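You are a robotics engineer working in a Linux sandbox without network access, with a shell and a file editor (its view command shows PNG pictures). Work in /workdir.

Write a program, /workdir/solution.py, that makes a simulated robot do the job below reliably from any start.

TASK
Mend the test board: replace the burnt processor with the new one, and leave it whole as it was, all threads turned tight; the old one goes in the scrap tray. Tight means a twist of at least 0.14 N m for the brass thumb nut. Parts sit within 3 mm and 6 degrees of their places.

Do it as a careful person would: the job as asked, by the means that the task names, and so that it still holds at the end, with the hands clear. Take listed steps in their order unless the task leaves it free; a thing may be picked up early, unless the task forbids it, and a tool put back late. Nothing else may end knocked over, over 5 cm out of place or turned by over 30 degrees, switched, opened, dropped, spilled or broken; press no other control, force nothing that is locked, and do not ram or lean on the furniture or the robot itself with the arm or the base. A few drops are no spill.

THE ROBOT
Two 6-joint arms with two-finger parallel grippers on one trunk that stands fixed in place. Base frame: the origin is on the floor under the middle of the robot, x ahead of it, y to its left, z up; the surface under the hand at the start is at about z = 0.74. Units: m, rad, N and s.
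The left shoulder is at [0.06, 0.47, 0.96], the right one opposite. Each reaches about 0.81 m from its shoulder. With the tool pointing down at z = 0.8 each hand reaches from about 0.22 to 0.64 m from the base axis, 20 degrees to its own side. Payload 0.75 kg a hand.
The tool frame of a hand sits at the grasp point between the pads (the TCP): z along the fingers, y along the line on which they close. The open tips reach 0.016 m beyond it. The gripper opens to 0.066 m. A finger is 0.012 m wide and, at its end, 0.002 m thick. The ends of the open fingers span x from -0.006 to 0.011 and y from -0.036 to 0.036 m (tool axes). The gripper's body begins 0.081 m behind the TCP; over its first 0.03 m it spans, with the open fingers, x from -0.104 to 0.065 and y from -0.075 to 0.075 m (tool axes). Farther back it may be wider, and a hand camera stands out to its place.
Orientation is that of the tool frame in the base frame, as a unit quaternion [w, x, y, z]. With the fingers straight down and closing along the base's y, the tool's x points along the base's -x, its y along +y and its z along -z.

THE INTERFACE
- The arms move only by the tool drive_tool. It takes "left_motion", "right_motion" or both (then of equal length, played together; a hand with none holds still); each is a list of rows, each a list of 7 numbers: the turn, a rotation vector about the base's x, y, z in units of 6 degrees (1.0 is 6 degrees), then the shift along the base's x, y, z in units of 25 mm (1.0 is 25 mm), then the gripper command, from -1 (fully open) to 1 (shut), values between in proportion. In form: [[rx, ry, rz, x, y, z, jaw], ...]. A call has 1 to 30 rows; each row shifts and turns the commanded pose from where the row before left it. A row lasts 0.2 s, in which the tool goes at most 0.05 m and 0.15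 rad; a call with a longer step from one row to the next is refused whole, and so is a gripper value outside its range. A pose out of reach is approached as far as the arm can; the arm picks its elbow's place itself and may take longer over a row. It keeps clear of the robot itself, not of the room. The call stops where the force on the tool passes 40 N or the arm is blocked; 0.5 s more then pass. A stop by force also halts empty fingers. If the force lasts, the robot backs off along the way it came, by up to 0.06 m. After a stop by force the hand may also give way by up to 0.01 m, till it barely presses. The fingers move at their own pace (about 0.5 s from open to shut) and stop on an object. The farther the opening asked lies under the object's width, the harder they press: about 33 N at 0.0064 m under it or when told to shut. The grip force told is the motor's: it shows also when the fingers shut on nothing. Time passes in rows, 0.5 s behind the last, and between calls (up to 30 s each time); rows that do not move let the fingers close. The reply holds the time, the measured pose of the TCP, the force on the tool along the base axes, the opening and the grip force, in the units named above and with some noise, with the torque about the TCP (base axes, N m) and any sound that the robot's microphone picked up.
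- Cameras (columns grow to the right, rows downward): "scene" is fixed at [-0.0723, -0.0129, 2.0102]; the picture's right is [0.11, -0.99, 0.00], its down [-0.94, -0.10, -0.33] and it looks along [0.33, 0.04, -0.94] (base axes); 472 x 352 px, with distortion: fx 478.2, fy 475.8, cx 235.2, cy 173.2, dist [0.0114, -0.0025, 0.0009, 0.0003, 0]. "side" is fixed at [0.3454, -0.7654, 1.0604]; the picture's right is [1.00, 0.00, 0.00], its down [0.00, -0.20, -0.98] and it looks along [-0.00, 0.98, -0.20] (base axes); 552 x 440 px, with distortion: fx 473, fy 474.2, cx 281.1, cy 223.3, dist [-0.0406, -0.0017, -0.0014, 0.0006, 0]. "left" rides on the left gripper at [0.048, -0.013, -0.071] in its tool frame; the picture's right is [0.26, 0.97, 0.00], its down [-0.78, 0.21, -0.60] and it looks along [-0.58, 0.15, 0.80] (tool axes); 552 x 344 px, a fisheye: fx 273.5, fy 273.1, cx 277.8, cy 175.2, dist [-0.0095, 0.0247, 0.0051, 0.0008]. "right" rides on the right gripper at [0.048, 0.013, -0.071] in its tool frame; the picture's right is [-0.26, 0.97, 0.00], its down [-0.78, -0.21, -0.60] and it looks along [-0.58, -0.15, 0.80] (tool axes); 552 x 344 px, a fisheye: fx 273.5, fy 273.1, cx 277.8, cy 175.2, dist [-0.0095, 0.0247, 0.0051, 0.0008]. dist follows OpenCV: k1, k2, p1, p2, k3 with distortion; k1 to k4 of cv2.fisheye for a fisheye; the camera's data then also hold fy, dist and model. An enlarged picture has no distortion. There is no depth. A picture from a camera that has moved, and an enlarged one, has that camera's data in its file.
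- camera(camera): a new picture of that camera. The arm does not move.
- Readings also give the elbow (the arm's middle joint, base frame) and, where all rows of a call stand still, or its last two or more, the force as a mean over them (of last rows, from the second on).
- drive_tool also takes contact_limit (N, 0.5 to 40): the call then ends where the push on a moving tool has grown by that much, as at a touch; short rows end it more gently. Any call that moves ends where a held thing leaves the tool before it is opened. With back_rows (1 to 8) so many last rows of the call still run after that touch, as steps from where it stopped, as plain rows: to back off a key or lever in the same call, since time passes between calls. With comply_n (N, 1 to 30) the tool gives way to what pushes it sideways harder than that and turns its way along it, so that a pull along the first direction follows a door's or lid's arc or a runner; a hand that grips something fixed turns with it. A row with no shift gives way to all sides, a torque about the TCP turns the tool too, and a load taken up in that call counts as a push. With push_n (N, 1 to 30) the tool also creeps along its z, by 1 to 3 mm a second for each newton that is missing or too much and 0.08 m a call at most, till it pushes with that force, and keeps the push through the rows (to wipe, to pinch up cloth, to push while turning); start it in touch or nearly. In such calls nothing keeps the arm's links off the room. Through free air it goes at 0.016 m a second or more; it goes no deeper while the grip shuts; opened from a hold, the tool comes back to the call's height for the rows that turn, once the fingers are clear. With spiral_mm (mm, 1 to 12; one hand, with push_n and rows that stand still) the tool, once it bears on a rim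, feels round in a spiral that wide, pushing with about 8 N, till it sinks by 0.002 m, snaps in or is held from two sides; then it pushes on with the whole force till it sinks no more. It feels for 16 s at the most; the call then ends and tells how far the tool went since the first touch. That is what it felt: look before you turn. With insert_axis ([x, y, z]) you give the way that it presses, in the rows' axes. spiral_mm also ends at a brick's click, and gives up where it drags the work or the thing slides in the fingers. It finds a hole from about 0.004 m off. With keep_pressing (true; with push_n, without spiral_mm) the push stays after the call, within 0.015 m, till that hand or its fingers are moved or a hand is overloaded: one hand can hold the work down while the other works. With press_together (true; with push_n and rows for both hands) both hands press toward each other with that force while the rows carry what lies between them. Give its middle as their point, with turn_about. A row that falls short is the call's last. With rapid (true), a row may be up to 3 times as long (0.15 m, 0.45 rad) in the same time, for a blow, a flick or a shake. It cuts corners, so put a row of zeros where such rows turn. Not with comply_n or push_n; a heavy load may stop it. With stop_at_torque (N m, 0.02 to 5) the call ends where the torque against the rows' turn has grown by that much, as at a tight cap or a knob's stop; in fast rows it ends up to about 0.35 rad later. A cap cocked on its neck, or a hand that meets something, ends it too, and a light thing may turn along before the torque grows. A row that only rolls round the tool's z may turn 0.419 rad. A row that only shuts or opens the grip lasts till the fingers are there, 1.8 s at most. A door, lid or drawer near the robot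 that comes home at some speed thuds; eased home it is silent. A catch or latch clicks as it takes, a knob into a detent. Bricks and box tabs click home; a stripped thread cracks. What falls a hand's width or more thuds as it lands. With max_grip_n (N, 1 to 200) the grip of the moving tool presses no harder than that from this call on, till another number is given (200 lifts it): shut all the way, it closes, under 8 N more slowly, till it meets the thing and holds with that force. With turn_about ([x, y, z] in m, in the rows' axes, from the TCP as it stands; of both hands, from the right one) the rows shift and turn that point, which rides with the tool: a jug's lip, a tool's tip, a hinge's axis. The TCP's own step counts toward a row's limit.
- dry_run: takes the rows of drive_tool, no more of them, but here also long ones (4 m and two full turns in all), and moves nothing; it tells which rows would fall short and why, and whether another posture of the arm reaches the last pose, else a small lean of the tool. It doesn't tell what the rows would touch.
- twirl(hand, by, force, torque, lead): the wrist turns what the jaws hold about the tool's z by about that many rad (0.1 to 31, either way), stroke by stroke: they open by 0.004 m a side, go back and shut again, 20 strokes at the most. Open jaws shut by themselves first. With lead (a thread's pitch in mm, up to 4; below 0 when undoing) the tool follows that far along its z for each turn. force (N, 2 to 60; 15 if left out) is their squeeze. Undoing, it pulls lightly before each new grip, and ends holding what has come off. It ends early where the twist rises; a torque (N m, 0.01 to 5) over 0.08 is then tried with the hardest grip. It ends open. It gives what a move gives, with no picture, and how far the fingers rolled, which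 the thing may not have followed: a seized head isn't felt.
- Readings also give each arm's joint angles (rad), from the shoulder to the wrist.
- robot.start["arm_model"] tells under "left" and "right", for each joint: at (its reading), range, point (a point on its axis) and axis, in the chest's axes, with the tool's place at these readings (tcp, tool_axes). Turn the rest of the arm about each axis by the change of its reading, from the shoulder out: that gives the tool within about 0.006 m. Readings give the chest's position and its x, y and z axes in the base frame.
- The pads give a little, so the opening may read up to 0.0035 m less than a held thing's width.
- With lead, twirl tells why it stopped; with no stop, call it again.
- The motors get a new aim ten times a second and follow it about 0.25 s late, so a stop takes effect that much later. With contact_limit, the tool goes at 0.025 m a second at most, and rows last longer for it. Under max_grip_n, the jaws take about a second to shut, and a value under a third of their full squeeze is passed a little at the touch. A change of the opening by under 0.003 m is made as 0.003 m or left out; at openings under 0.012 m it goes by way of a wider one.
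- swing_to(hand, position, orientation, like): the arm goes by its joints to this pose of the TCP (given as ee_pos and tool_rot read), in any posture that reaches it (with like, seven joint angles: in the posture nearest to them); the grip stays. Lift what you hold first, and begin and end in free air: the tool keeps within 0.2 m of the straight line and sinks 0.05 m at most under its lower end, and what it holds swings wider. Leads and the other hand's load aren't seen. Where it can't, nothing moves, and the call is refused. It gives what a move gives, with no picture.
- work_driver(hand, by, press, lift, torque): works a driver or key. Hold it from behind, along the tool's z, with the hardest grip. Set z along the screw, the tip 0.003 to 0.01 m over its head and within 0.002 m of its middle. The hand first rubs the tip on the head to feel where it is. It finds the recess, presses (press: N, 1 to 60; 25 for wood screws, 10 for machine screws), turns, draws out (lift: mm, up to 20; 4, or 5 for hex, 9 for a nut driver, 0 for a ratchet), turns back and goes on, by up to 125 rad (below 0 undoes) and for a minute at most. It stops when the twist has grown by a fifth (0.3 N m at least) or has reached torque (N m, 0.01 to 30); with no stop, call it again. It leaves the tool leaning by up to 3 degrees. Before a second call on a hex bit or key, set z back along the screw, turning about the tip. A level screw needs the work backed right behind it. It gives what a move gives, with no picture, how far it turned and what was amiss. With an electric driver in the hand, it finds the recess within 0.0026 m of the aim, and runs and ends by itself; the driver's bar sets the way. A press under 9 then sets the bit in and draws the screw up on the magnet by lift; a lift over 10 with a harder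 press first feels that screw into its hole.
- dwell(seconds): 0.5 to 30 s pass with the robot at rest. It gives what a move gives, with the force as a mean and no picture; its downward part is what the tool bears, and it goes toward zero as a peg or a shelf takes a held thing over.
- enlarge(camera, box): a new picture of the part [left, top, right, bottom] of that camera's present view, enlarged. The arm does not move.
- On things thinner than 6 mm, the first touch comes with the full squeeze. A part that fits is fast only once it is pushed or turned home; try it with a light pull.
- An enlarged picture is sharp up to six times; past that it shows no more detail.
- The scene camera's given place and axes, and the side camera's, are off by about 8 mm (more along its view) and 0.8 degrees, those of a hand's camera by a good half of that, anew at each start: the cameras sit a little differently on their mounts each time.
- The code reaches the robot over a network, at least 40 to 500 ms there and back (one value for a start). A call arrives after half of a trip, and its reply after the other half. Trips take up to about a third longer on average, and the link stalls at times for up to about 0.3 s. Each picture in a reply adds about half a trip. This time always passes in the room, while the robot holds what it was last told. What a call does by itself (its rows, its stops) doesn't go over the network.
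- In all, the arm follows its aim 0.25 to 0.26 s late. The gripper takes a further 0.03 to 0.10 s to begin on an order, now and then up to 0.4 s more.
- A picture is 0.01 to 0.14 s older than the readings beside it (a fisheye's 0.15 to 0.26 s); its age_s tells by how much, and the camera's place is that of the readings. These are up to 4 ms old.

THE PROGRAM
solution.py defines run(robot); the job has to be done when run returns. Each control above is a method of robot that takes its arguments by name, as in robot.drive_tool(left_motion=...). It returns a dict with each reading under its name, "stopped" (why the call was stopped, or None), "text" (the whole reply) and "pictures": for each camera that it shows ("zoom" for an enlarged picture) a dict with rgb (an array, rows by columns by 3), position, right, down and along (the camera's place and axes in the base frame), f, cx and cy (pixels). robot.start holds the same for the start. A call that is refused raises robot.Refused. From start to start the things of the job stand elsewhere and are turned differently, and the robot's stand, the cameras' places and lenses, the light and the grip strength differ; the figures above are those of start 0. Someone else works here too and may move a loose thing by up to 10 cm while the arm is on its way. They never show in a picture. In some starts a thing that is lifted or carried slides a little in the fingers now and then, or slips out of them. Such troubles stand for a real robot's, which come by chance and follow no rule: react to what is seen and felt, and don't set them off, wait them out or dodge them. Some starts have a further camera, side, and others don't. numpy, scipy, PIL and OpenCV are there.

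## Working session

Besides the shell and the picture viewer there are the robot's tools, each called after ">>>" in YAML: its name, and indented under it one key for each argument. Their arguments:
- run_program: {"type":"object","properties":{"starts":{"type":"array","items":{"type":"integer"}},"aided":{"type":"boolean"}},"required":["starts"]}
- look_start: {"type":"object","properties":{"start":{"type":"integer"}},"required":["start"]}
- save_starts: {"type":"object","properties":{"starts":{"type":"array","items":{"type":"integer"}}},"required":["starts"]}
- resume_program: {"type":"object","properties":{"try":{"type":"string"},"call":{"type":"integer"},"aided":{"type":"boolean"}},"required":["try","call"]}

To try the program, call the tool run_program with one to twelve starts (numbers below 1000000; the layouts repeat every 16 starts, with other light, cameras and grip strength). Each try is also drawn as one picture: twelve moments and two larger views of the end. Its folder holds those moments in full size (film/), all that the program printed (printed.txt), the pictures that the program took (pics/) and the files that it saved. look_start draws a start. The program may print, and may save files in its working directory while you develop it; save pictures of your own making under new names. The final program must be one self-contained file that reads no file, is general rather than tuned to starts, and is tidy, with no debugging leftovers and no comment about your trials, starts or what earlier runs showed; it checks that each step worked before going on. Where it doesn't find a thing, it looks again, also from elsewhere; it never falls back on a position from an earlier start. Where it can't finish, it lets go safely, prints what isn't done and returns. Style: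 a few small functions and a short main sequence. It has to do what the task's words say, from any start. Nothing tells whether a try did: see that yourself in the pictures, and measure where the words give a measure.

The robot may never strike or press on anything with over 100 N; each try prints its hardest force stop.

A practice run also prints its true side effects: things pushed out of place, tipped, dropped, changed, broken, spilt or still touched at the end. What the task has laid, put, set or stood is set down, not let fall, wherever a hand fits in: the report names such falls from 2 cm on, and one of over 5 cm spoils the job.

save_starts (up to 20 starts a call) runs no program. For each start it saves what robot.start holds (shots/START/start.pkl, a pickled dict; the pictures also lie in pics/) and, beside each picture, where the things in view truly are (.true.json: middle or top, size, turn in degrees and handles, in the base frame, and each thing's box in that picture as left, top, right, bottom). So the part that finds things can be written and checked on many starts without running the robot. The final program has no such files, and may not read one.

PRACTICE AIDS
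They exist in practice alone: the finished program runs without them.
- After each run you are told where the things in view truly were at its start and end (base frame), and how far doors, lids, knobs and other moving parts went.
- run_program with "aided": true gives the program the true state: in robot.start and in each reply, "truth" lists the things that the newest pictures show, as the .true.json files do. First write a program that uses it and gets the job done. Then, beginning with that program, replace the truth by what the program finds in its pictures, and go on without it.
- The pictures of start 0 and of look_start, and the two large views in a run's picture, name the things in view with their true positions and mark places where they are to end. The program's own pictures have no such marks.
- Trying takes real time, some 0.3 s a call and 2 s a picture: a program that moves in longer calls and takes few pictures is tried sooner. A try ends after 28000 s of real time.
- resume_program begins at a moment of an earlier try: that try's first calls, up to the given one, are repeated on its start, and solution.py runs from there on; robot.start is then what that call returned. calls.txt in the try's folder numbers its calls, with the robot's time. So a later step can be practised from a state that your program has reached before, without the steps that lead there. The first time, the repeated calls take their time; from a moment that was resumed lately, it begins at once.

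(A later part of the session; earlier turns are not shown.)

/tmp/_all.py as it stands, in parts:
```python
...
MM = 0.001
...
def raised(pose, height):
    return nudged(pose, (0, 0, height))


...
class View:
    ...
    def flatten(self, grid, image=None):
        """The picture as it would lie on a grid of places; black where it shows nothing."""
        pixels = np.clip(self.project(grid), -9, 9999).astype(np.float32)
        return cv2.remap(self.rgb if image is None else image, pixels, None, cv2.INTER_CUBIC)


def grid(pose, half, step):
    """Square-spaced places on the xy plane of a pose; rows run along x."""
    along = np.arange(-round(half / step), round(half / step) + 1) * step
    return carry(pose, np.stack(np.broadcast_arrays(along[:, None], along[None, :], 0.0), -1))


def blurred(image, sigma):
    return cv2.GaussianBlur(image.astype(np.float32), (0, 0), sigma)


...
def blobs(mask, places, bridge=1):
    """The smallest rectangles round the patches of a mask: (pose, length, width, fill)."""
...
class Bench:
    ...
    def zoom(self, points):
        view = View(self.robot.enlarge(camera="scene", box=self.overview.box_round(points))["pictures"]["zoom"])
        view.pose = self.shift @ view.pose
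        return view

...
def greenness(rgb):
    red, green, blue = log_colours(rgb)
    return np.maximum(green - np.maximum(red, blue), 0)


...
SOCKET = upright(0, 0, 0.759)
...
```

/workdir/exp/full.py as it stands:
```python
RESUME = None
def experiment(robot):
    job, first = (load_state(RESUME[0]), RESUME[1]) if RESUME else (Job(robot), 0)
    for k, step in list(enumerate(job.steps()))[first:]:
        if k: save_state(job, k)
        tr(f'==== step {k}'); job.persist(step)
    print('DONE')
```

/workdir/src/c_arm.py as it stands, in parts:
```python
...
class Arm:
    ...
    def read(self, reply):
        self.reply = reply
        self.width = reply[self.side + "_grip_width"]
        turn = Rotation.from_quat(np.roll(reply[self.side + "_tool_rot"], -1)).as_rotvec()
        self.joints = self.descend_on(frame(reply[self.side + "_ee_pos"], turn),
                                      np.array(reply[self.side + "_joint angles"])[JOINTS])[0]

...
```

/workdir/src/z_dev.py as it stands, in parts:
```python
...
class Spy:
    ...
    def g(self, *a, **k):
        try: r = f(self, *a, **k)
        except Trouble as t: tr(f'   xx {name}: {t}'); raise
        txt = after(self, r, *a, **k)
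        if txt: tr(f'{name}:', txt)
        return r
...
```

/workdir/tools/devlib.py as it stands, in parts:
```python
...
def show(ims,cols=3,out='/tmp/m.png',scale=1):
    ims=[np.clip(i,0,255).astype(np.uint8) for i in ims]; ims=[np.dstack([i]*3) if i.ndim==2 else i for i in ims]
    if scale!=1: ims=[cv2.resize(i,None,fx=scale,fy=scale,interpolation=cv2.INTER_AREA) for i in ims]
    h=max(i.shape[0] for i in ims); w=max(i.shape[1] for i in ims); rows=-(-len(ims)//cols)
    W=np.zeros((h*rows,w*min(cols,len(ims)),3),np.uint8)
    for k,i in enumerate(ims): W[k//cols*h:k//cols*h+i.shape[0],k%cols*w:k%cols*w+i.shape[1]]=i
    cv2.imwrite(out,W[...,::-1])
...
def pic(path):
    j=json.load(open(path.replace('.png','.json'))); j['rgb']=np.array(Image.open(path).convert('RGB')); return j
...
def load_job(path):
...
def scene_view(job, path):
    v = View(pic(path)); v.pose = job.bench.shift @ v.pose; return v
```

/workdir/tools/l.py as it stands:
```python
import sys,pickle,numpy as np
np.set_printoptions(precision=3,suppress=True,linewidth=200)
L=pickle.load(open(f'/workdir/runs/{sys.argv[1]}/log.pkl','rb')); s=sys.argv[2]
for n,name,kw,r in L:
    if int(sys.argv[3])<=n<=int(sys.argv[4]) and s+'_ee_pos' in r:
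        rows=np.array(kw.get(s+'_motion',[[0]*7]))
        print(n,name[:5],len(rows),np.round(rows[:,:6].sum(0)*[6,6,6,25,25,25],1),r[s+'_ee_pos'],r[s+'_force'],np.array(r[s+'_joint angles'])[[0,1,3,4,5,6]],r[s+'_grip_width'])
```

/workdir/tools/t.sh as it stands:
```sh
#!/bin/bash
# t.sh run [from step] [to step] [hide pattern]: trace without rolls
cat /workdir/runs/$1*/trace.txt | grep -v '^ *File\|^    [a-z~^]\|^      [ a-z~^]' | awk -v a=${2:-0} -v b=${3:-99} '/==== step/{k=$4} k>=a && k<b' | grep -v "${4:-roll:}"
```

>>> run_program:
  starts: [6]
  aided: true

```text
start 6: the program ran to its end; ended at 179 s after 141 calls; force stops 0; side effects: none; picture: runs/042_start6/film.png
truly, at the start (base frame, m): new processor middle [0.311, -0.234, 0.755], turned -104.0 degrees; finned aluminium block middle [0.462, -0.038, 0.78], turned -90.0 degrees; black clamp bar middle [0.462, -0.038, 0.773], turned -90.0 degrees; brass thumb nut middle [0.462, 0.022, 0.788], turned -90.0 degrees; brass thumb nut middle [0.462, -0.098, 0.788], turned -90.0 degrees; rig scrap top [0.457, -0.213, 0.744], turned -103.0 degrees; pink chip rest middle [0.312, 0.167, 0.746], turned -90.0 degrees; pink chip rest middle [0.311, -0.234, 0.746], turned -104.0 degrees; black blower middle [0.317, -0.415, 0.745], turned -98.0 degrees; scrap tray middle [0.457, -0.213, 0.751], turned -103.0 degrees; disk caddy middle [0.437, -0.413, 0.745], turned -87.0 degrees; swab tube middle [0.365, 0.357, 0.781], turned -90.0 degrees; copper heat pipe middle [0.547, -0.508, 0.753], turned -90.0 degrees; blue main board middle [0.377, -0.56, 0.748], turned -88.0 degrees; pink cooler rest middle [0.547, -0.51, 0.748], turned -90.0 degrees; green swab lid middle [0.365, 0.413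, 0.748], turned -90.0 degrees
truly, at the end (base frame, m): new processor middle [0.311, -0.234, 0.755], turned -104.0 degrees; finned aluminium block middle [0.462, -0.038, 0.78], turned -90.0 degrees; black clamp bar middle [0.462, -0.038, 0.773], turned -90.0 degrees; brass thumb nut middle [0.462, 0.022, 0.788], turned -90.0 degrees; brass thumb nut middle [0.462, -0.098, 0.788], turned -90.0 degrees; rig scrap top [0.457, -0.213, 0.744], turned -103.0 degrees; pink chip rest middle [0.312, 0.167, 0.746], turned -90.0 degrees; scrap tray middle [0.457, -0.213, 0.751], turned -103.0 degrees; blue main board middle [0.377, -0.56, 0.748], turned -88.0 degrees; black blower middle [0.317, -0.415, 0.745], turned -98.0 degrees; pink chip rest middle [0.311, -0.234, 0.746], turned -104.0 degrees; test board leaflet middle [0.742, -0.147, 0.873], turned -92.0 degrees; disk caddy middle [0.437, -0.413, 0.745], turned -87.0 degrees; swab tube middle [0.365, 0.357, 0.781], turned -90.0 degrees; copper heat pipe middle [0.547, -0.508, 0.753], turned -90.0 degrees; pink cooler rest middle [0.547, -0.51, 0.748], turned -90.0 degrees
```

```bash
cd /workdir && cut -c1-150 runs/042*/trace.txt | grep -v "sink:" | sed 's/  */ /g'
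```

```text
 2 BEND 0.75 13.398437499999998 [ 86.8 85.4 75.4 0. 129.4 285.3]
 3 swing miss [-2.2 -0.4 7.3] lag [-10.5 -9.3 -6.8] drift [ 1.8 -3.7 1.2] F[-5.1 5.1 1. ]
 6 travel miss [-1.1 0.7 -0.8] lag [-22.9 -7.2 1.1] drift [ 0.3 1.2 -1.4] F[ 9.5 -11.5 1.3]
 8 move miss [-1.5 2.5 -4.7] lag [ -5.8 -12.5 4.5] drift [-1.1 3.4 -2.3] F[-7.6 8.8 1.4]
 14 trim: missed [-1.8 2.1 3.5]
 15 trim miss [ 0.3 -0.3 3.8] lag [-21.5 -1.3 -2.2] drift [-0.9 2.1 -1.8] F[-1.2 0.2 -0.3]
 26 sink miss [ 2.6 -2.3 -1.5] lag [-12.1 1.1 -5.8] drift [0.7 1.4 0.4] F[ 2. -2.9 3.3]
 28 relax miss [ 2.8 -2.3 -1.8] lag [-20.6 -10.8 -1.7] drift [ 1. -2.7 1.7] F[-3. 3.9 -0.4]
 30 up miss [-0.1 1.9 -2.9] lag [-36.3 -14.7 12.2] drift [-2.1 1.8 5.9] F[ 2.9 -3. -4.2]
 33 travel miss [ 1.1 -1. 1.7] lag [-23.6 -2.5 -2.3] drift [-0.5 0.9 -0.4] F[ 1.4 -1.7 -0.9]
 35 move miss [ 1.7 -1.1 1.9] lag [-11.7 1.3 -4. ] drift [-1. 3.3 -2.3] F[-1.2 1. 2.2]
 43 trim: missed [-2.1 2.3 -0.9]
 44 trim miss [-0. -0.1 -0.6] lag [-26.5 -2.2 -8.9] drift [-1.8 0. -0.1] F[-6.7 7.2 -3. ]
 51 sink miss [ 2. -2.7 0.6] lag [ -8.2 -11.5 5.2] drift [ 1.9 -2.4 3. ] F[ 2.7 -3.4 2.9]
 53 relax miss [ 1.5 -1.7 -0.2] lag [-23.3 -10.7 2. ] drift [-0.8 1. -0.8] F[ 3. -2.7 0. ]
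 55 up miss [-0.2 1.1 -1.3] lag [-43.9 -1.2 6.1] drift [ 2.1 -4.9 6.8] F[ 15.5 -15.9 -1.4]
 56 BEND 0.62 10.859375 [ 86.3 91.7 62.8 0.1 139.2 286.4]
 57 swing miss [1.1 0.1 7.5] lag [ -9.7 -12.7 3.1] drift [-0.5 0.8 -1.7] F[-11.6 15.3 -2.4]
 60 travel miss [ 0.8 -2.2 0.2] lag [-29.2 -2.8 -7. ] drift [ 0.5 -1.9 1.4] F[ 3.6 -4. -0.2]
 62 move miss [ 0.7 -1.9 -0.1] lag [-13.9 -1. 0.9] drift [1.1 0. 0.9] F[ 2.4 -3. 3.5]
 66 trim: missed [-1.8 1.5 1. ]
 67 trim miss [-0.2 -0.4 1.2] lag [-23.5 -2.5 -5.1] drift [ 1. -2.7 1.6] F[-5.1 7.8 -1.1]
 75 sink miss [ 2.5 -1. 1.1] lag [-16. 6.5 -8.2] drift [-2. 7.9 -5.4] F[ 3. -4.7 2.5]
 77 relax miss [ 2.8 -1.8 0.5] lag [-24.3 -5.3 0.3] drift [ 0.4 -1.5 1.1] F[-3.6 3.7 -1.8]
 79 up miss [-1.5 0.9 -1.2] lag [-28.3 -28.8 20.6] drift [-2. 3.2 -1.2] F[ 15.6 -18.1 -0.2]
 82 travel miss [-0.9 1.4 -1.4] lag [-24.5 -7.5 1.1] drift [ 2.8 -4. 3.7] F[ 10.5 -12.2 0.9]
 84 move miss [ 1.2 -2.2 -3.8] lag [-23. 4.7 -5.8] drift [ 1.9 3.3 -1.4] F[ 7.7 -9. 1.1]
 88 trim: missed [-2.2 1.9 -0.4]
 89 trim miss [-0.6 0. -0.2] lag [-21.1 -19.4 5.5] drift [ 1.5 -4. 2.5] F[ 0.2 -0.8 -1.2]
 94 sink miss [ 0.9 -1.6 -0.9] lag [-25. 5.5 -6.7] drift [-0.5 1.3 -0.8] F[ 1.6 -1.2 1.1]
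 96 relax miss [ 2.3 -1.6 1.4] lag [-22. -7.2 -3.1] drift [ 0.2 -0.4 -0.4] F[ 2.4 -2.7 0.3]
 98 up miss [-1.7 1.3 0.5] lag [-36.9 -12.6 6.8] drift [ 0.5 -1.6 3.6] F[ 16.2 -18.9 -1. ]
 99 BEND 0.52 9.3359375 [ 86.5 96.7 52.8 0.2 147.3 286.4]
 100 swing miss [-0.4 -0.1 7.2] lag [ -9.8 -15. 1.6] drift [ 8.3 -20.8 12.5] F[-12.6 14.6 -1.9]
 103 travel miss [-0.6 1.4 -7.8] lag [-23.8 -9.5 2.7] drift [-4.3 8. -6.2] F[-2.5 2.9 -2.1]
 105 move miss [-2.1 1.5 -7.9] lag [-16.5 1.2 -8.6] drift [ 2.2 -4.1 1.8] F[-12. 15.5 0.2]
 110 xx trim: the left hand is held back
 110 the left hand is held back
 111 BEND 0.42 8.2421875 [ 86.5 102.5 41.7 0. 155.5 286.7]
 112 swing miss [-0.6 1. 5.9] lag [-13.7 -6.9 -6.3] drift [ 4.6 -14.1 5.7] F[-11.1 13.2 -2. ]
 115 travel miss [-2.2 1.8 -2.8] lag [-29.1 14.1 -16.3] drift [-1. 6. -5.] F[ 8.5 -9.6 1.3]
 117 move miss [ -1.8 1.9 -10.2] lag [-14.4 3.8 -7.7] drift [ 1.9 -4.2 2.2] F[-11.8 13.8 -0.1]
 123 trim: missed [-1.1 0.9 6.9]
 124 trim miss [ 0. -0.4 7. ] lag [ -9.1 -17.9 5.1] drift [ 1.1 -2.1 1. ] F[-7. 8.9 -0.1]
 127 sink miss [ 1.4 -1.9 25.7] lag [-46.3 18.5 -17.4] drift [-2.9 12.2 -7.4] F[ 16.1 -18.2 -1.1]
 129 relax miss [ 2.1 -3. 25.6] lag [-19.8 -10.7 -1.4] drift [ -7.7 14.8 -11. ] F[-1.8 2.5 -0.5]
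 131 up miss [-2.5 3.3 0.9] lag [-38.8 -6.2 2.8] drift [-1.6 1.5 2. ] F[ 15.8 -18. -0.8]
 134 travel miss [ 1.4 -2.7 -11.1] lag [-37.8 -7.9 4.6] drift [-4.9 14.1 -4.7] F[ 7.9 -8.7 -3.5]
 136 move miss [-0.3 -0.4 -0.1] lag [ 3.8 -30.8 17.6] drift [ 7.2 -4.5 6.1] F[-12.4 14.4 -0.5]
 141 xx trim: the left hand is held back
 141 the left hand is held back
```

```bash
cd /workdir
awk '$1>=730 && $1<=775' runs/040_start1/trace.txt | grep -v roll: | cut -c1-170 | sed 's/T:.*//' | uniq -f1 | head -20; python3 tools/l.py 040_start1 left 741 751; tools/t.sh 040_start12 4 | cut -c1-150 | head -12; ls runs/040_start12/pics/*.png | sed 's/.*\///; s/.png//' | sort -n | tr '\n' ' ' | cut -c1-1500 | tail -c 700
```

```text
 731 find: right nut [-178.6  146.1   21. ] y0.2 t180.0 
 732 turning_place: [-85. 186.   0.] y-105.0 t0.0
 737 fit: right nut [-178.4  146.    25.5] y0.2 t178.7 d[ 0.  -0.6  4.5] m0.64 
 742 locate: FAILED
 743 fit: right nut [-178.6  146.4   23.6] y0.5 t179.2 d[-0.2  0.4 -1.8] m0.56 
 744    !! [drive_tool] None left hand out of reach, approached as far as the arm can=row 16 (row 16: the arm would meet the robot's body; short by 0.001 m and 0.14 rad)
 746    !! [drive_tool] None left hand out of reach, approached as far as the arm can=row 1 (row 1: the arm would meet the robot's body; short by 0.004 m and 0.017 rad)
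 749    !! [drive_tool] None left hand out of reach, approached as far as the arm can=row 2 (row 2: the arm would meet the robot's body; short by 0.001 m and 0.122 rad)
 750    !! [drive_tool] None left hand out of reach, approached as far as the arm can=row 1 (row 1: the arm would meet the robot's body; short by 0.001 m and 0.14 rad)
 752    !! [drive_tool] None left hand out of reach, approached as far as the arm can=row 1 (row 1: the arm would meet the robot's body; short by 0.002 m and 0.14 rad)
 753    !! [drive_tool] None left hand out of reach, approached as far as the arm can=row 1 (row 1: the arm would meet the robot's body; short by 0.001 m and 0.14 rad)
 753    xx trim: the left hand is held back
 753 #### RECOVER the left hand is held back
 761 find: right nut [-179.3  145.4   23.5] y0.5 t180.0 
 762 turning_place: [-85. 186.   0.] y-105.0 t0.0
 765 locate: FAILED
 767 fit: right nut [-178.9  147.    24.2] y0.5 t179.4 d[ 0.4 -0.2  0.8] m0.49 
 771 locate: FAILED
 772 fit: right nut [-178.6  146.9   23.6] y0.3 t179.3 d[ 0.4 -0.2 -0.7] m0.56 
741 drive 5 [  0.    0.7  -0.   -3.7   2.1 -39.6] [0.2388, 0.3552, 0.7889] [2.0, -2.4, 4.5] [ 0.597  0.052  2.623 -0.059  0.456  0.641] 0.0363
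744 drive 22 [ -4.1  -1.9 179.9  -5.7  -1.    0.1] [0.233, 0.3556, 0.7869] [1.7, -2.1, 0.3] [ 0.604  0.054  2.635 -0.044  0.449  2.751] 0.0363
745 drive 1 [-0.3 -0.3  0.   0.3 -0.   1.5] [0.2332, 0.3563, 0.7869] [5.4, -3.5, -6.8] [ 0.599  0.054  2.635 -0.042  0.45   2.744] 0.0363
746 drive 1 [ 0.4  0.5 -0.4 -2.6  1.3 -2.4] [0.2331, 0.3564, 0.7869] [5.4, -3.5, -6.2] [ 0.599  0.054  2.635 -0.042  0.45   2.744] 0.0363
747 drive 1 [ 0.1  0.1 -0.4 -1.3  0.1 -0.4] [0.233, 0.3565, 0.7869] [5.3, -4.1, -6.3] [ 0.599  0.052  2.637 -0.042  0.45   2.744] 0.0363
748 drive 1 [-0.5 -0.7  0.4  7.  -3.   2. ] [0.2334, 0.357, 0.7869] [-1.4, 0.2, -5.0] [ 0.597  0.052  2.635 -0.045  0.45   2.752] 0.0363
749 drive 4 [-0.8  0.6 26.5 -1.9 -0.5 -0. ] [0.2353, 0.3558, 0.7876] [-2.5, 0.5, -3.5] [ 0.595  0.052  2.632 -0.045  0.45   2.85 ] 0.0363
750 drive 3 [-0.1  1.1 23.9 -3.7  0.4 -0. ] [0.2356, 0.3557, 0.7877] [-1.2, 1.4, -3.4] [ 0.595  0.052  2.63  -0.045  0.45   2.85 ] 0.0363
751 drive 3 [ 0.4  1.1 23.9 -4.   0.4  0. ] [0.2357, 0.3556, 0.7878] [0.3, -0.1, -5.3] [ 0.595  0.052  2.63  -0.045  0.45   2.85 ] 0.0363
 389 ==== step 4
 393 find: scrap tray [  25.5 -200.7    0. ] y-90.0 t0.0 T:(25,-200,0 y0 t0)
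 427 calibrate: right [ 0.1  0.1  0.1 -2.8 -0.7  2.1] [ 8.2  2.  -0.3  0.   0.2  0. ]
 441 locate: FAILED
 464    xx find: the burnt processor is nowhere to be seen
 464 #### RECOVER the burnt processor is nowhere to be seen
 467 find: scrap tray [  25.5 -200.5    0. ] y-90.0 t0.0 T:(25,-200,0 y0 t0)
 500 locate: FAILED
 523    xx find: the burnt processor is nowhere to be seen
 523 #### RECOVER the burnt processor is nowhere to be seen
 526 find: scrap tray [  25.5 -200.7    0. ] y-90.0 t0.0 T:(25,-200,0 y0 t0)
 582    xx find: the burnt processor is nowhere to be seen
om 445_zoom 446_zoom 447_zoom 448_zoom 452_zoom 453_zoom 461_zoom 463_zoom 466_zoom 469_zoom 473_zoom 477_zoom 478_zoom 481_zoom 482_zoom 488_left 489_zoom 492_zoom 493_zoom 497_zoom 498_zoom 501_zoom 502_zoom 507_zoom 508_zoom 511_zoom 512_zoom 515_zoom 516_zoom 517_zoom 518_zoom 519_zoom 520_zoom 522_zoom 523_zoom 524_zoom 525_zoom 526_zoom 530_zoom 531_zoom 538_zoom 539_zoom 543_zoom 544_zoom 550_left 551_zoom 554_zoom 555_zoom 558_zoom 559_zoom 562_zoom 563_zoom 569_zoom 570_zoom 573_zoom 574_zoom 577_zoom 578_zoom 579_zoom 580_zoom 581_zoom 582_zoom 583_zoom 584_zoom 585_zoom 586_zoom 587_zoom 591_zoom 592_zoom 600_zoom 601_zoom 604_zoom 605_zoom 611_zoom 612_zoom 615_zoom 616_zoom 620
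```

```bash
cd /workdir && cat > /tmp/t3.py <<'E'
exec(open('/workdir/tools/devlib.py').read())
job=load_job('runs/040_start12/s4.pkl')
ims=[]
for f in sorted(glob.glob('runs/040_start12/pics/*zoom.png'),key=lambda f:int(os.path.basename(f).split('_')[0])):
    n=int(os.path.basename(f).split('_')[0])
    if n in (442,443,444): print(n,pic(f)['position'],pic(f)['f'])
v=scene_view(job,'runs/040_start12/pics/443_zoom.png')
G=grid(raised(SOCKET,.0016),.05,.25*MM); fl=v.flatten(G); g=greenness(fl)
print(fl[200,128:140:2].round(), g[200,120:145].round(), np.median(fl[160:240,160:240],axis=(0,1)))
print([(round(l/MM),round(w/MM),round(f,2)) for p,l,w,f in blobs(blurred(g,2)>14,G,9)])
show([fl,g*6,(blurred(g,2)>14)*255],3)
E
python3 /tmp/t3.py
```

```text
442 [0.0544, 0.1259, 2.0462] 1368.4
443 [0.0544, 0.1259, 2.0462] 1220.9
444 [0.0544, 0.1259, 2.0462] 1314.6
[[ 71. 138. 110.]
 [ 70. 143. 111.]
 [ 68. 146. 110.]
 [ 68. 146. 110.]
 [ 71. 145. 110.]
 [ 75. 142. 108.]] [ 3.  8. 12. 15. 16. 17. 18. 20. 21. 22. 23. 25. 26. 26. 26. 26. 26. 26. 26. 25. 25. 24. 23. 22. 21.] [80.9  80.48 81.69]
[(40, 40, np.float64(0.96))]
```

View /tmp/m.png

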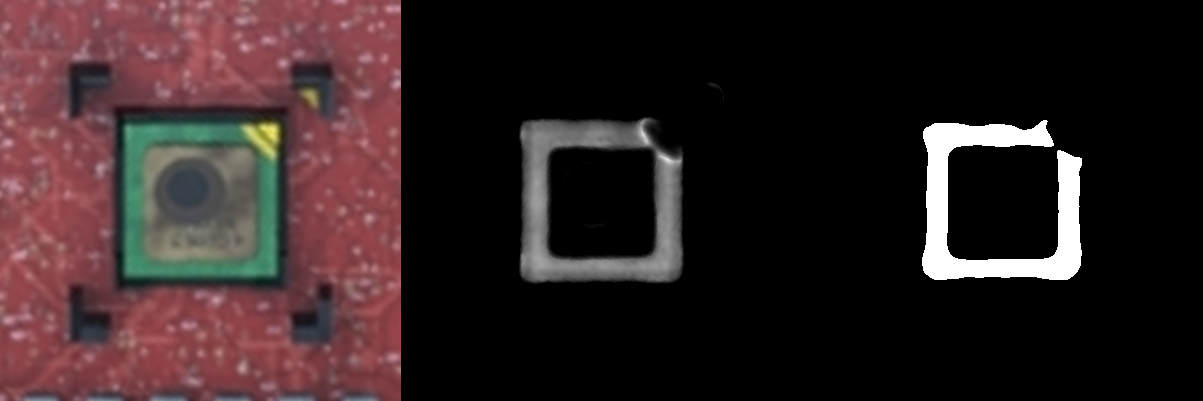

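```bash
cd /workdir; wc -l src/*.py exp/full.py; cat src/a_base.py src/b_view.py
```

```text
  121 src/a_base.py
  230 src/b_view.py
  300 src/c_arm.py
  214 src/d_parts.py
  223 src/e_hand.py
  278 src/f_job.py
   97 src/z_dev.py
    7 exp/full.py
 1470 total
"""Replace the burnt processor of the test board.

All places are given in the board's frame: the origin lies under the middle of the socket,
x runs from the memory slots to the ports, y along the clamp bar, and z is the base's height.
The hand cameras track the print on the circuit board, which tells where the hands truly are.
"""
from copy import copy

import cv2
import numpy as np
from numpy.linalg import inv, norm
from scipy.ndimage import map_coordinates
from scipy.optimize import least_squares
from scipy.spatial.transform import Rotation

MM = 0.001
DEG = np.pi / 180
TABLE = 0.740
PCB = 0.754
PCB_SIDE = 0.170
TIP = 0.016
OPEN = 0.066
STROKE = 2.9
PLATFORM_FRONT, PLATFORM_TOP = 0.172, 0.832


class Trouble(Exception):
    """A step that did not work."""


# ---------------------------------------------------------------- geometry

def frame(place=(0, 0, 0), turn=(0, 0, 0)):
    pose = np.eye(4)
    pose[:3, :3] = cv2.Rodrigues(np.array(turn, float))[0]
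    pose[:3, 3] = place
    return pose


def frame_of_axes(place, axes):
    return frame(place, Rotation.from_matrix(np.transpose(axes)).as_rotvec())


def upright(x, y, z, yaw=0.0):
    return frame((x, y, z), (0, 0, yaw))


def downward(x, y, z, yaw=0.0):
    """The tool with its fingers straight down; at yaw 0 they close along y."""
    return upright(x, y, z, yaw) @ np.diag([-1.0, 1, -1, 1])


def nudged(pose, shift=(0, 0, 0), turn=(0, 0, 0)):
    """The pose shifted, and turned about its own origin, along the fixed axes."""
    moved = frame(turn=turn) @ pose
    moved[:3, 3] = pose[:3, 3] + shift
    return moved


def raised(pose, height):
    return nudged(pose, (0, 0, height))


def at_height(pose, height):
    return raised(pose, height - pose[2, 3])


def apart(one, other):
    """How far two poses lie apart, seen from above."""
    return norm(one[:2, 3] - other[:2, 3])


def tilt_of(pose):
    return np.arccos(np.clip(pose[2, 2], -1, 1))


def gap(goal, pose):
    """The turn and the shift that lead from pose to goal."""
    turn = Rotation.from_matrix(goal[:3, :3] @ pose[:3, :3].T).as_rotvec()
    return np.r_[turn, goal[:3, 3] - pose[:3, 3]]


def carry(pose, points):
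    return np.asarray(points) @ pose[:3, :3].T + pose[:3, 3]


def yaw_of(pose):
    return np.arctan2(-pose[0, 1], pose[1, 1])


def wrapped(angle, period=2 * np.pi):
    return (angle + period / 2) % period - period / 2


def cuboid(length, width, low, high):
    return np.array([[x * length / 2, y * width / 2, z]
                     for z in (high, low) for x, y in ((1, 1), (-1, 1), (-1, -1), (1, -1))])


def cylinder(radius, low, high):
    angles = np.arange(24) * 15 * DEG
    return np.array([[radius * np.cos(a), radius * np.sin(a), z] for z in (high, low) for a in angles])


def finger(width, side, length=0.02):
    """The corners of the end of a finger in the tool frame."""
    tip = np.array([[x, y, 16] for x in (-1.5, 8.5) for y in (0, 1.6)]) * MM
    back = np.array([[x, y, -4] for x in (-8.5, 12.4) for y in (1.9, 10.6)]) * MM
    return (np.r_[tip, tip + (back - tip) * length / 0.02] + (0, width / 2, 0)) * (1, side, 1)


def gripper(width):
    """Points on the outer edges of the gripper in the tool frame: fingers, rail, motor, camera and its box."""
    half = width / 2 / MM
    edges = [[(x, half + 2, 16), (4 * x, half + 27, -55), (3 * x, 76, -80), (3 * x, 76, -100), (4 * x, 30, -200)]
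             for x in (-7, 7)] + [[(50, 25, -70), (66, 25, -85), (25, 25, -105)],
                                  [(-60, 20, -118), (-97, 20, -98), (-110, 20, -120)]]
    points = np.concatenate([np.linspace(a, b, 6) for edge in edges for a, b in zip(edge, edge[1:])])
    return np.r_[points, points * (1, -1, 1)] * MM


# ---------------------------------------------------------------- pictures

class View:
    """A picture with its lens and its camera's pose."""

    def __init__(self, picture):
        self.rgb = picture["rgb"].astype(np.float32)
        self.focus = np.array([picture["f"], picture.get("fy", picture["f"])])
        self.centre = np.array([picture["cx"], picture["cy"]])
        self.model = picture.get("model")
        self.dist = picture.get("dist")
        self.pose = frame_of_axes(picture["position"], [picture[a] for a in ("right", "down", "along")])

    def project(self, points, pose=None):
        pose = self.pose if pose is None else pose
        local = (np.asarray(points) - pose[:3, 3]) @ pose[:3, :3]
        k = self.dist
        if self.model == "fisheye":
            radius = norm(local[..., :2], axis=-1, keepdims=True) + 1e-12
            angle = np.arctan2(radius, local[..., 2:])
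            flat = local[..., :2] / radius * angle * np.polyval([k[3], k[2], k[1], k[0], 1], angle ** 2)
        else:
            flat = local[..., :2] / np.maximum(local[..., 2:], 1e-4)
            if self.model:
                flat = flat * np.polyval([k[1], k[0], 1], (flat ** 2).sum(-1, keepdims=True))
        return flat * self.focus + self.centre

    def scaled(self, factor):
        view = copy(self)
        view.rgb = cv2.resize(self.rgb, None, fx=factor, fy=factor, interpolation=cv2.INTER_AREA)
        view.focus, view.centre = self.focus * factor, (self.centre + 0.5) * factor - 0.5
        return view

    def box_round(self, points):
        pixels = self.project(points)
        size = self.rgb.shape[1::-1]
        low = np.clip(pixels.min(0), 0, np.subtract(size, 40))
        return [int(v) for v in (*low, *np.clip(pixels.max(0), low + 40, size))]

    def silhouette(self, bodies):
        """The pixels that convex bodies cover."""
        mask = np.zeros(self.rgb.shape[:2], np.uint8)
        for corners in bodies:
            cv2.fillConvexPoly(mask, cv2.convexHull(np.rint(self.project(corners)).clip(-3000, 3000).astype(np.int32)), 1)
        return mask

    def flatten(self, grid, image=None):
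        """The picture as it would lie on a grid of places; black where it shows nothing."""
        pixels = np.clip(self.project(grid), -9, 9999).astype(np.float32)
        return cv2.remap(self.rgb if image is None else image, pixels, None, cv2.INTER_CUBIC)


def grid(pose, half, step):
    """Square-spaced places on the xy plane of a pose; rows run along x."""
    along = np.arange(-round(half / step), round(half / step) + 1) * step
    return carry(pose, np.stack(np.broadcast_arrays(along[:, None], along[None, :], 0.0), -1))


def blurred(image, sigma):
    return cv2.GaussianBlur(image.astype(np.float32), (0, 0), sigma)


def redness(rgb):
    return rgb[..., 0] - (rgb[..., 1] + rgb[..., 2]) / 2


def is_red(rgb):
    red, green, blue = np.moveaxis(rgb + 4, -1, 0)
    return (red > 1.25 * green) & (red > 1.15 * blue) & (green < 1.35 * blue)


def blobs(mask, places, bridge=1):
    """The smallest rectangles round the patches of a mask: (pose, length, width, fill)."""
    step = norm(places[1, 0] - places[0, 0])
    mask = cv2.morphologyEx(mask.astype(np.uint8), cv2.MORPH_CLOSE, np.ones((bridge, bridge)))
    found = []
    for contour in cv2.findContours(mask, cv2.RETR_EXTERNAL, cv2.CHAIN_APPROX_SIMPLE)[0]:
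        corners = places[contour[:, 0, 1], contour[:, 0, 0]]
        (x, y), sides, angle = cv2.minAreaRect(corners[:, :2].astype(np.float32))
        if min(sides) > 2 * step:
            yaw = wrapped((angle + 90 * (sides[1] > sides[0])) * DEG, np.pi)
            fill = cv2.contourArea(cv2.convexHull(contour)) * step ** 2 / np.prod(sides)
            found.append((upright(x, y, corners[0, 2], yaw), max(sides) + step, min(sides) + step, fill))
    return found


def trace(score, corners, reach):
    """Points on the hull of corners, with the nearby places where the score falls most steeply."""
    hull = cv2.convexHull(corners.astype(np.float32), returnPoints=False)[:, 0]
    first, second = hull, np.roll(hull, -1)
    lengths = norm(corners[second] - corners[first], axis=1)
    spots = np.linspace(0, lengths.sum(), 200, endpoint=False) + 0.5
    edge = np.minimum(np.searchsorted(np.cumsum(lengths), spots), len(hull) - 1)
    share = (1 - (np.cumsum(lengths)[edge] - spots) / lengths[edge])[:, None]
    mix = np.eye(len(corners))[first[edge]] * (1 - share) + np.eye(len(corners))[second[edge]] * share
    normals = (corners[second] - corners[first])[edge, ::-1] * (1, -1) / lengths[edge, None]
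    steps = np.arange(-reach - 1, reach + 1.1, 0.5)
    probes = (mix @ corners)[:, None] + steps[None, :, None] * normals[:, None]
    profile = map_coordinates(score, [probes[..., 1], probes[..., 0]], order=1, cval=np.nan)
    fall = np.nan_to_num(profile[:, :-2] - profile[:, 2:])
    best = (fall * (1 - 0.5 * (steps[1:-1] / (reach + 1)) ** 2))[:, 1:-1].argmax(1) + 1
    before, peak, after = (fall[np.arange(len(best)), best + d] for d in (-1, 0, 1))
    offset = steps[best + 1] + np.clip((after - before) / (4 * (2 * peak - before - after) + 1e-6), -0.5, 0.5)
    seen = np.isfinite(profile[:, len(steps) // 2])
    sharp = seen & (peak > max(1.0, 0.2 * np.percentile(peak[seen], 70) if seen.any() else 0))
    return mix[sharp], normals[sharp], ((mix @ corners) * normals).sum(1)[sharp] + offset[sharp], seen.sum()


def fit_outlines(scores, shapes, spread, reaches):
    """Fit convex outlines to the edges of score pictures.

    shapes(x) gives the corners in each picture; spread is how far x may lie from zero.
    Returns x and the share of the visible outline that lies on an edge.
    """
    x = np.zeros(len(spread))

    def misses(x):
        return np.concatenate([((mix @ corners) * normals).sum(1) - found
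                               for corners, (mix, normals, found, _) in zip(shapes(x * spread), traces)])

    for reach in reaches:
        traces = [trace(score, corners, reach) for score, corners in zip(scores, shapes(x * spread))]
        soft = max(reach / 4, 0.7)
        x = least_squares(lambda x: np.r_[softened(misses(x), soft), 3 * soft * x], x, max_nfev=12).x
    return x * spread, (abs(misses(x)) < 1.5).sum() / max(sum(t[3] for t in traces), 60)


def softened(misses, scale):
    """Residuals whose squares grow only slowly beyond scale."""
    return np.sign(misses) * scale * np.sqrt(np.log1p((misses / scale) ** 2))


# ---------------------------------------------------------------- the board as a landmark

MAP_STEP = 0.4 * MM
MAP = grid(upright(0, 0, PCB), 0.12, MAP_STEP)
PATCH = 16


def print_of(flat):
    """The fine print of the circuit board in a flattened picture, and where it is seen."""
    seen = cv2.morphologyEx(is_red(blurred(flat, 2.5)).astype(np.uint8), cv2.MORPH_CLOSE, np.ones((7, 7)))
    seen = cv2.erode(seen, np.ones((5, 5)))
    light = np.log(np.maximum(flat[..., 1] + 0.3 * flat[..., 0], 0) + 10)
    return np.clip(blurred(light, 1.0) - blurred(light, 3), -0.15, 0.15) * seen, seen


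def match_print(view, known, reach):
    """Places on the board, and the pixels at which the view shows them."""
    fine, seen = print_of(view.flatten(MAP))
    known = np.pad(known, reach)
    pairs = []
    for row in range(PATCH, len(fine) - PATCH, PATCH):
        for col in range(PATCH, len(fine) - PATCH, PATCH):
            patch = np.s_[row - PATCH:row + PATCH + 1, col - PATCH:col + PATCH + 1]
            if seen[patch].mean() < 0.7:
                continue
            around = known[row - PATCH:row + PATCH + 1 + 2 * reach, col - PATCH:col + PATCH + 1 + 2 * reach]
            likeness = cv2.matchTemplate(around, fine[patch], cv2.TM_CCOEFF_NORMED)
            _, top, _, (j, i) = cv2.minMaxLoc(likeness)
            if top > 0.35 and 0 < min(i, j) and max(i, j) < 2 * reach:
                sides = np.array([likeness[i - 1:i + 2:2, j], likeness[i, j - 1:j + 2:2]])
                peak = (i, j) + (sides[:, 1] - sides[:, 0]) / (4 * top - 2 * sides.sum(1) + 1e-9)
                pairs.append([row, col, *(peak - reach + (row, col))])
    if len(pairs) < 12:
        return None
    pairs = np.array(pairs)
    agree = cv2.findHomography(pairs[:, :2], pairs[:, 2:], cv2.RANSAC, 1 + reach / 60, maxIters=8000)[1]
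    if agree is None or agree.sum() < 12:
        return None
    shown, true = (MAP[0, 0] + np.c_[p, np.zeros(len(p))] * MAP_STEP
                   for p in np.hsplit(pairs[agree[:, 0] > 0], 2))
    return true, view.project(shown)


class Bench:
    """The fixed camera, tied to the board, and the map of the board's print."""

    def __init__(self, robot):
        self.robot = robot
        self.base = self.shift = np.eye(4)

    def map_board(self):
        self.shift = np.eye(4)
        self.overview = self.look()
        self.base = self.shift = inv(self.outline_board())
        self.align()
        quarters = [self.zoom(carry(upright(x, y, PCB), cuboid(0.1, 0.1, 0, 0)))
                    for x in (-0.042, 0.042) for y in (-0.042, 0.042)]
        prints, seen = zip(*(print_of(view.flatten(MAP)) for view in quarters))
        self.known = (sum(prints) / np.maximum(sum(seen), 1)).astype(np.float32)

    def look(self):
        view = View(self.robot.camera(camera="scene")["pictures"]["scene"])
        view.pose = self.shift @ view.pose
        return view

    def zoom(self, points):
        view = View(self.robot.enlarge(camera="scene", box=self.overview.box_round(points))["pictures"]["zoom"])
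        view.pose = self.shift @ view.pose
        return view

    def outline_board(self):
        places = grid(upright(0.45, 0, PCB), 0.6, 2.5 * MM)
        reds = blobs(is_red(self.overview.flatten(places)), places, bridge=7)
        squares = [(abs(length - PCB_SIDE) + abs(width - PCB_SIDE) + 0.03 * (1 - fill), pose)
                   for pose, length, width, fill in reds]
        miss, pose = min(squares, key=lambda s: s[0], default=(1, None))
        if miss > 0.04:
            raise Trouble("the test board is not in sight")
        return upright(pose[0, 3], pose[1, 3], 0, wrapped(yaw_of(pose), np.pi / 2))

    def align(self):
        """Correct the camera's pose so that the circuit board's outline fits."""
        self.overview.pose = self.shift @ self.overview.pose
        slab = cuboid(PCB_SIDE, PCB_SIDE, -1.6 * MM, 0)
        view = self.zoom(carry(upright(0, 0, PCB), slab * 1.12))

        def lying(x):
            return frame(x[:3] + (0, 0, PCB), x[3:])

        x, match = fit_outlines([blurred(redness(view.rgb), 0.8)], lambda x: [view.project(carry(lying(x), slab))],
                                np.array([0.01, 0.01, 0.02, 0.01, 0.01, 0.05]), (10, 5, 3, 2))
        if match < 0.6:
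            raise Trouble("the outline of the test board is hidden")
        correction = upright(0, 0, PCB) @ inv(lying(x))
        self.shift = correction @ self.shift
        self.overview.pose = correction @ self.overview.pose
```

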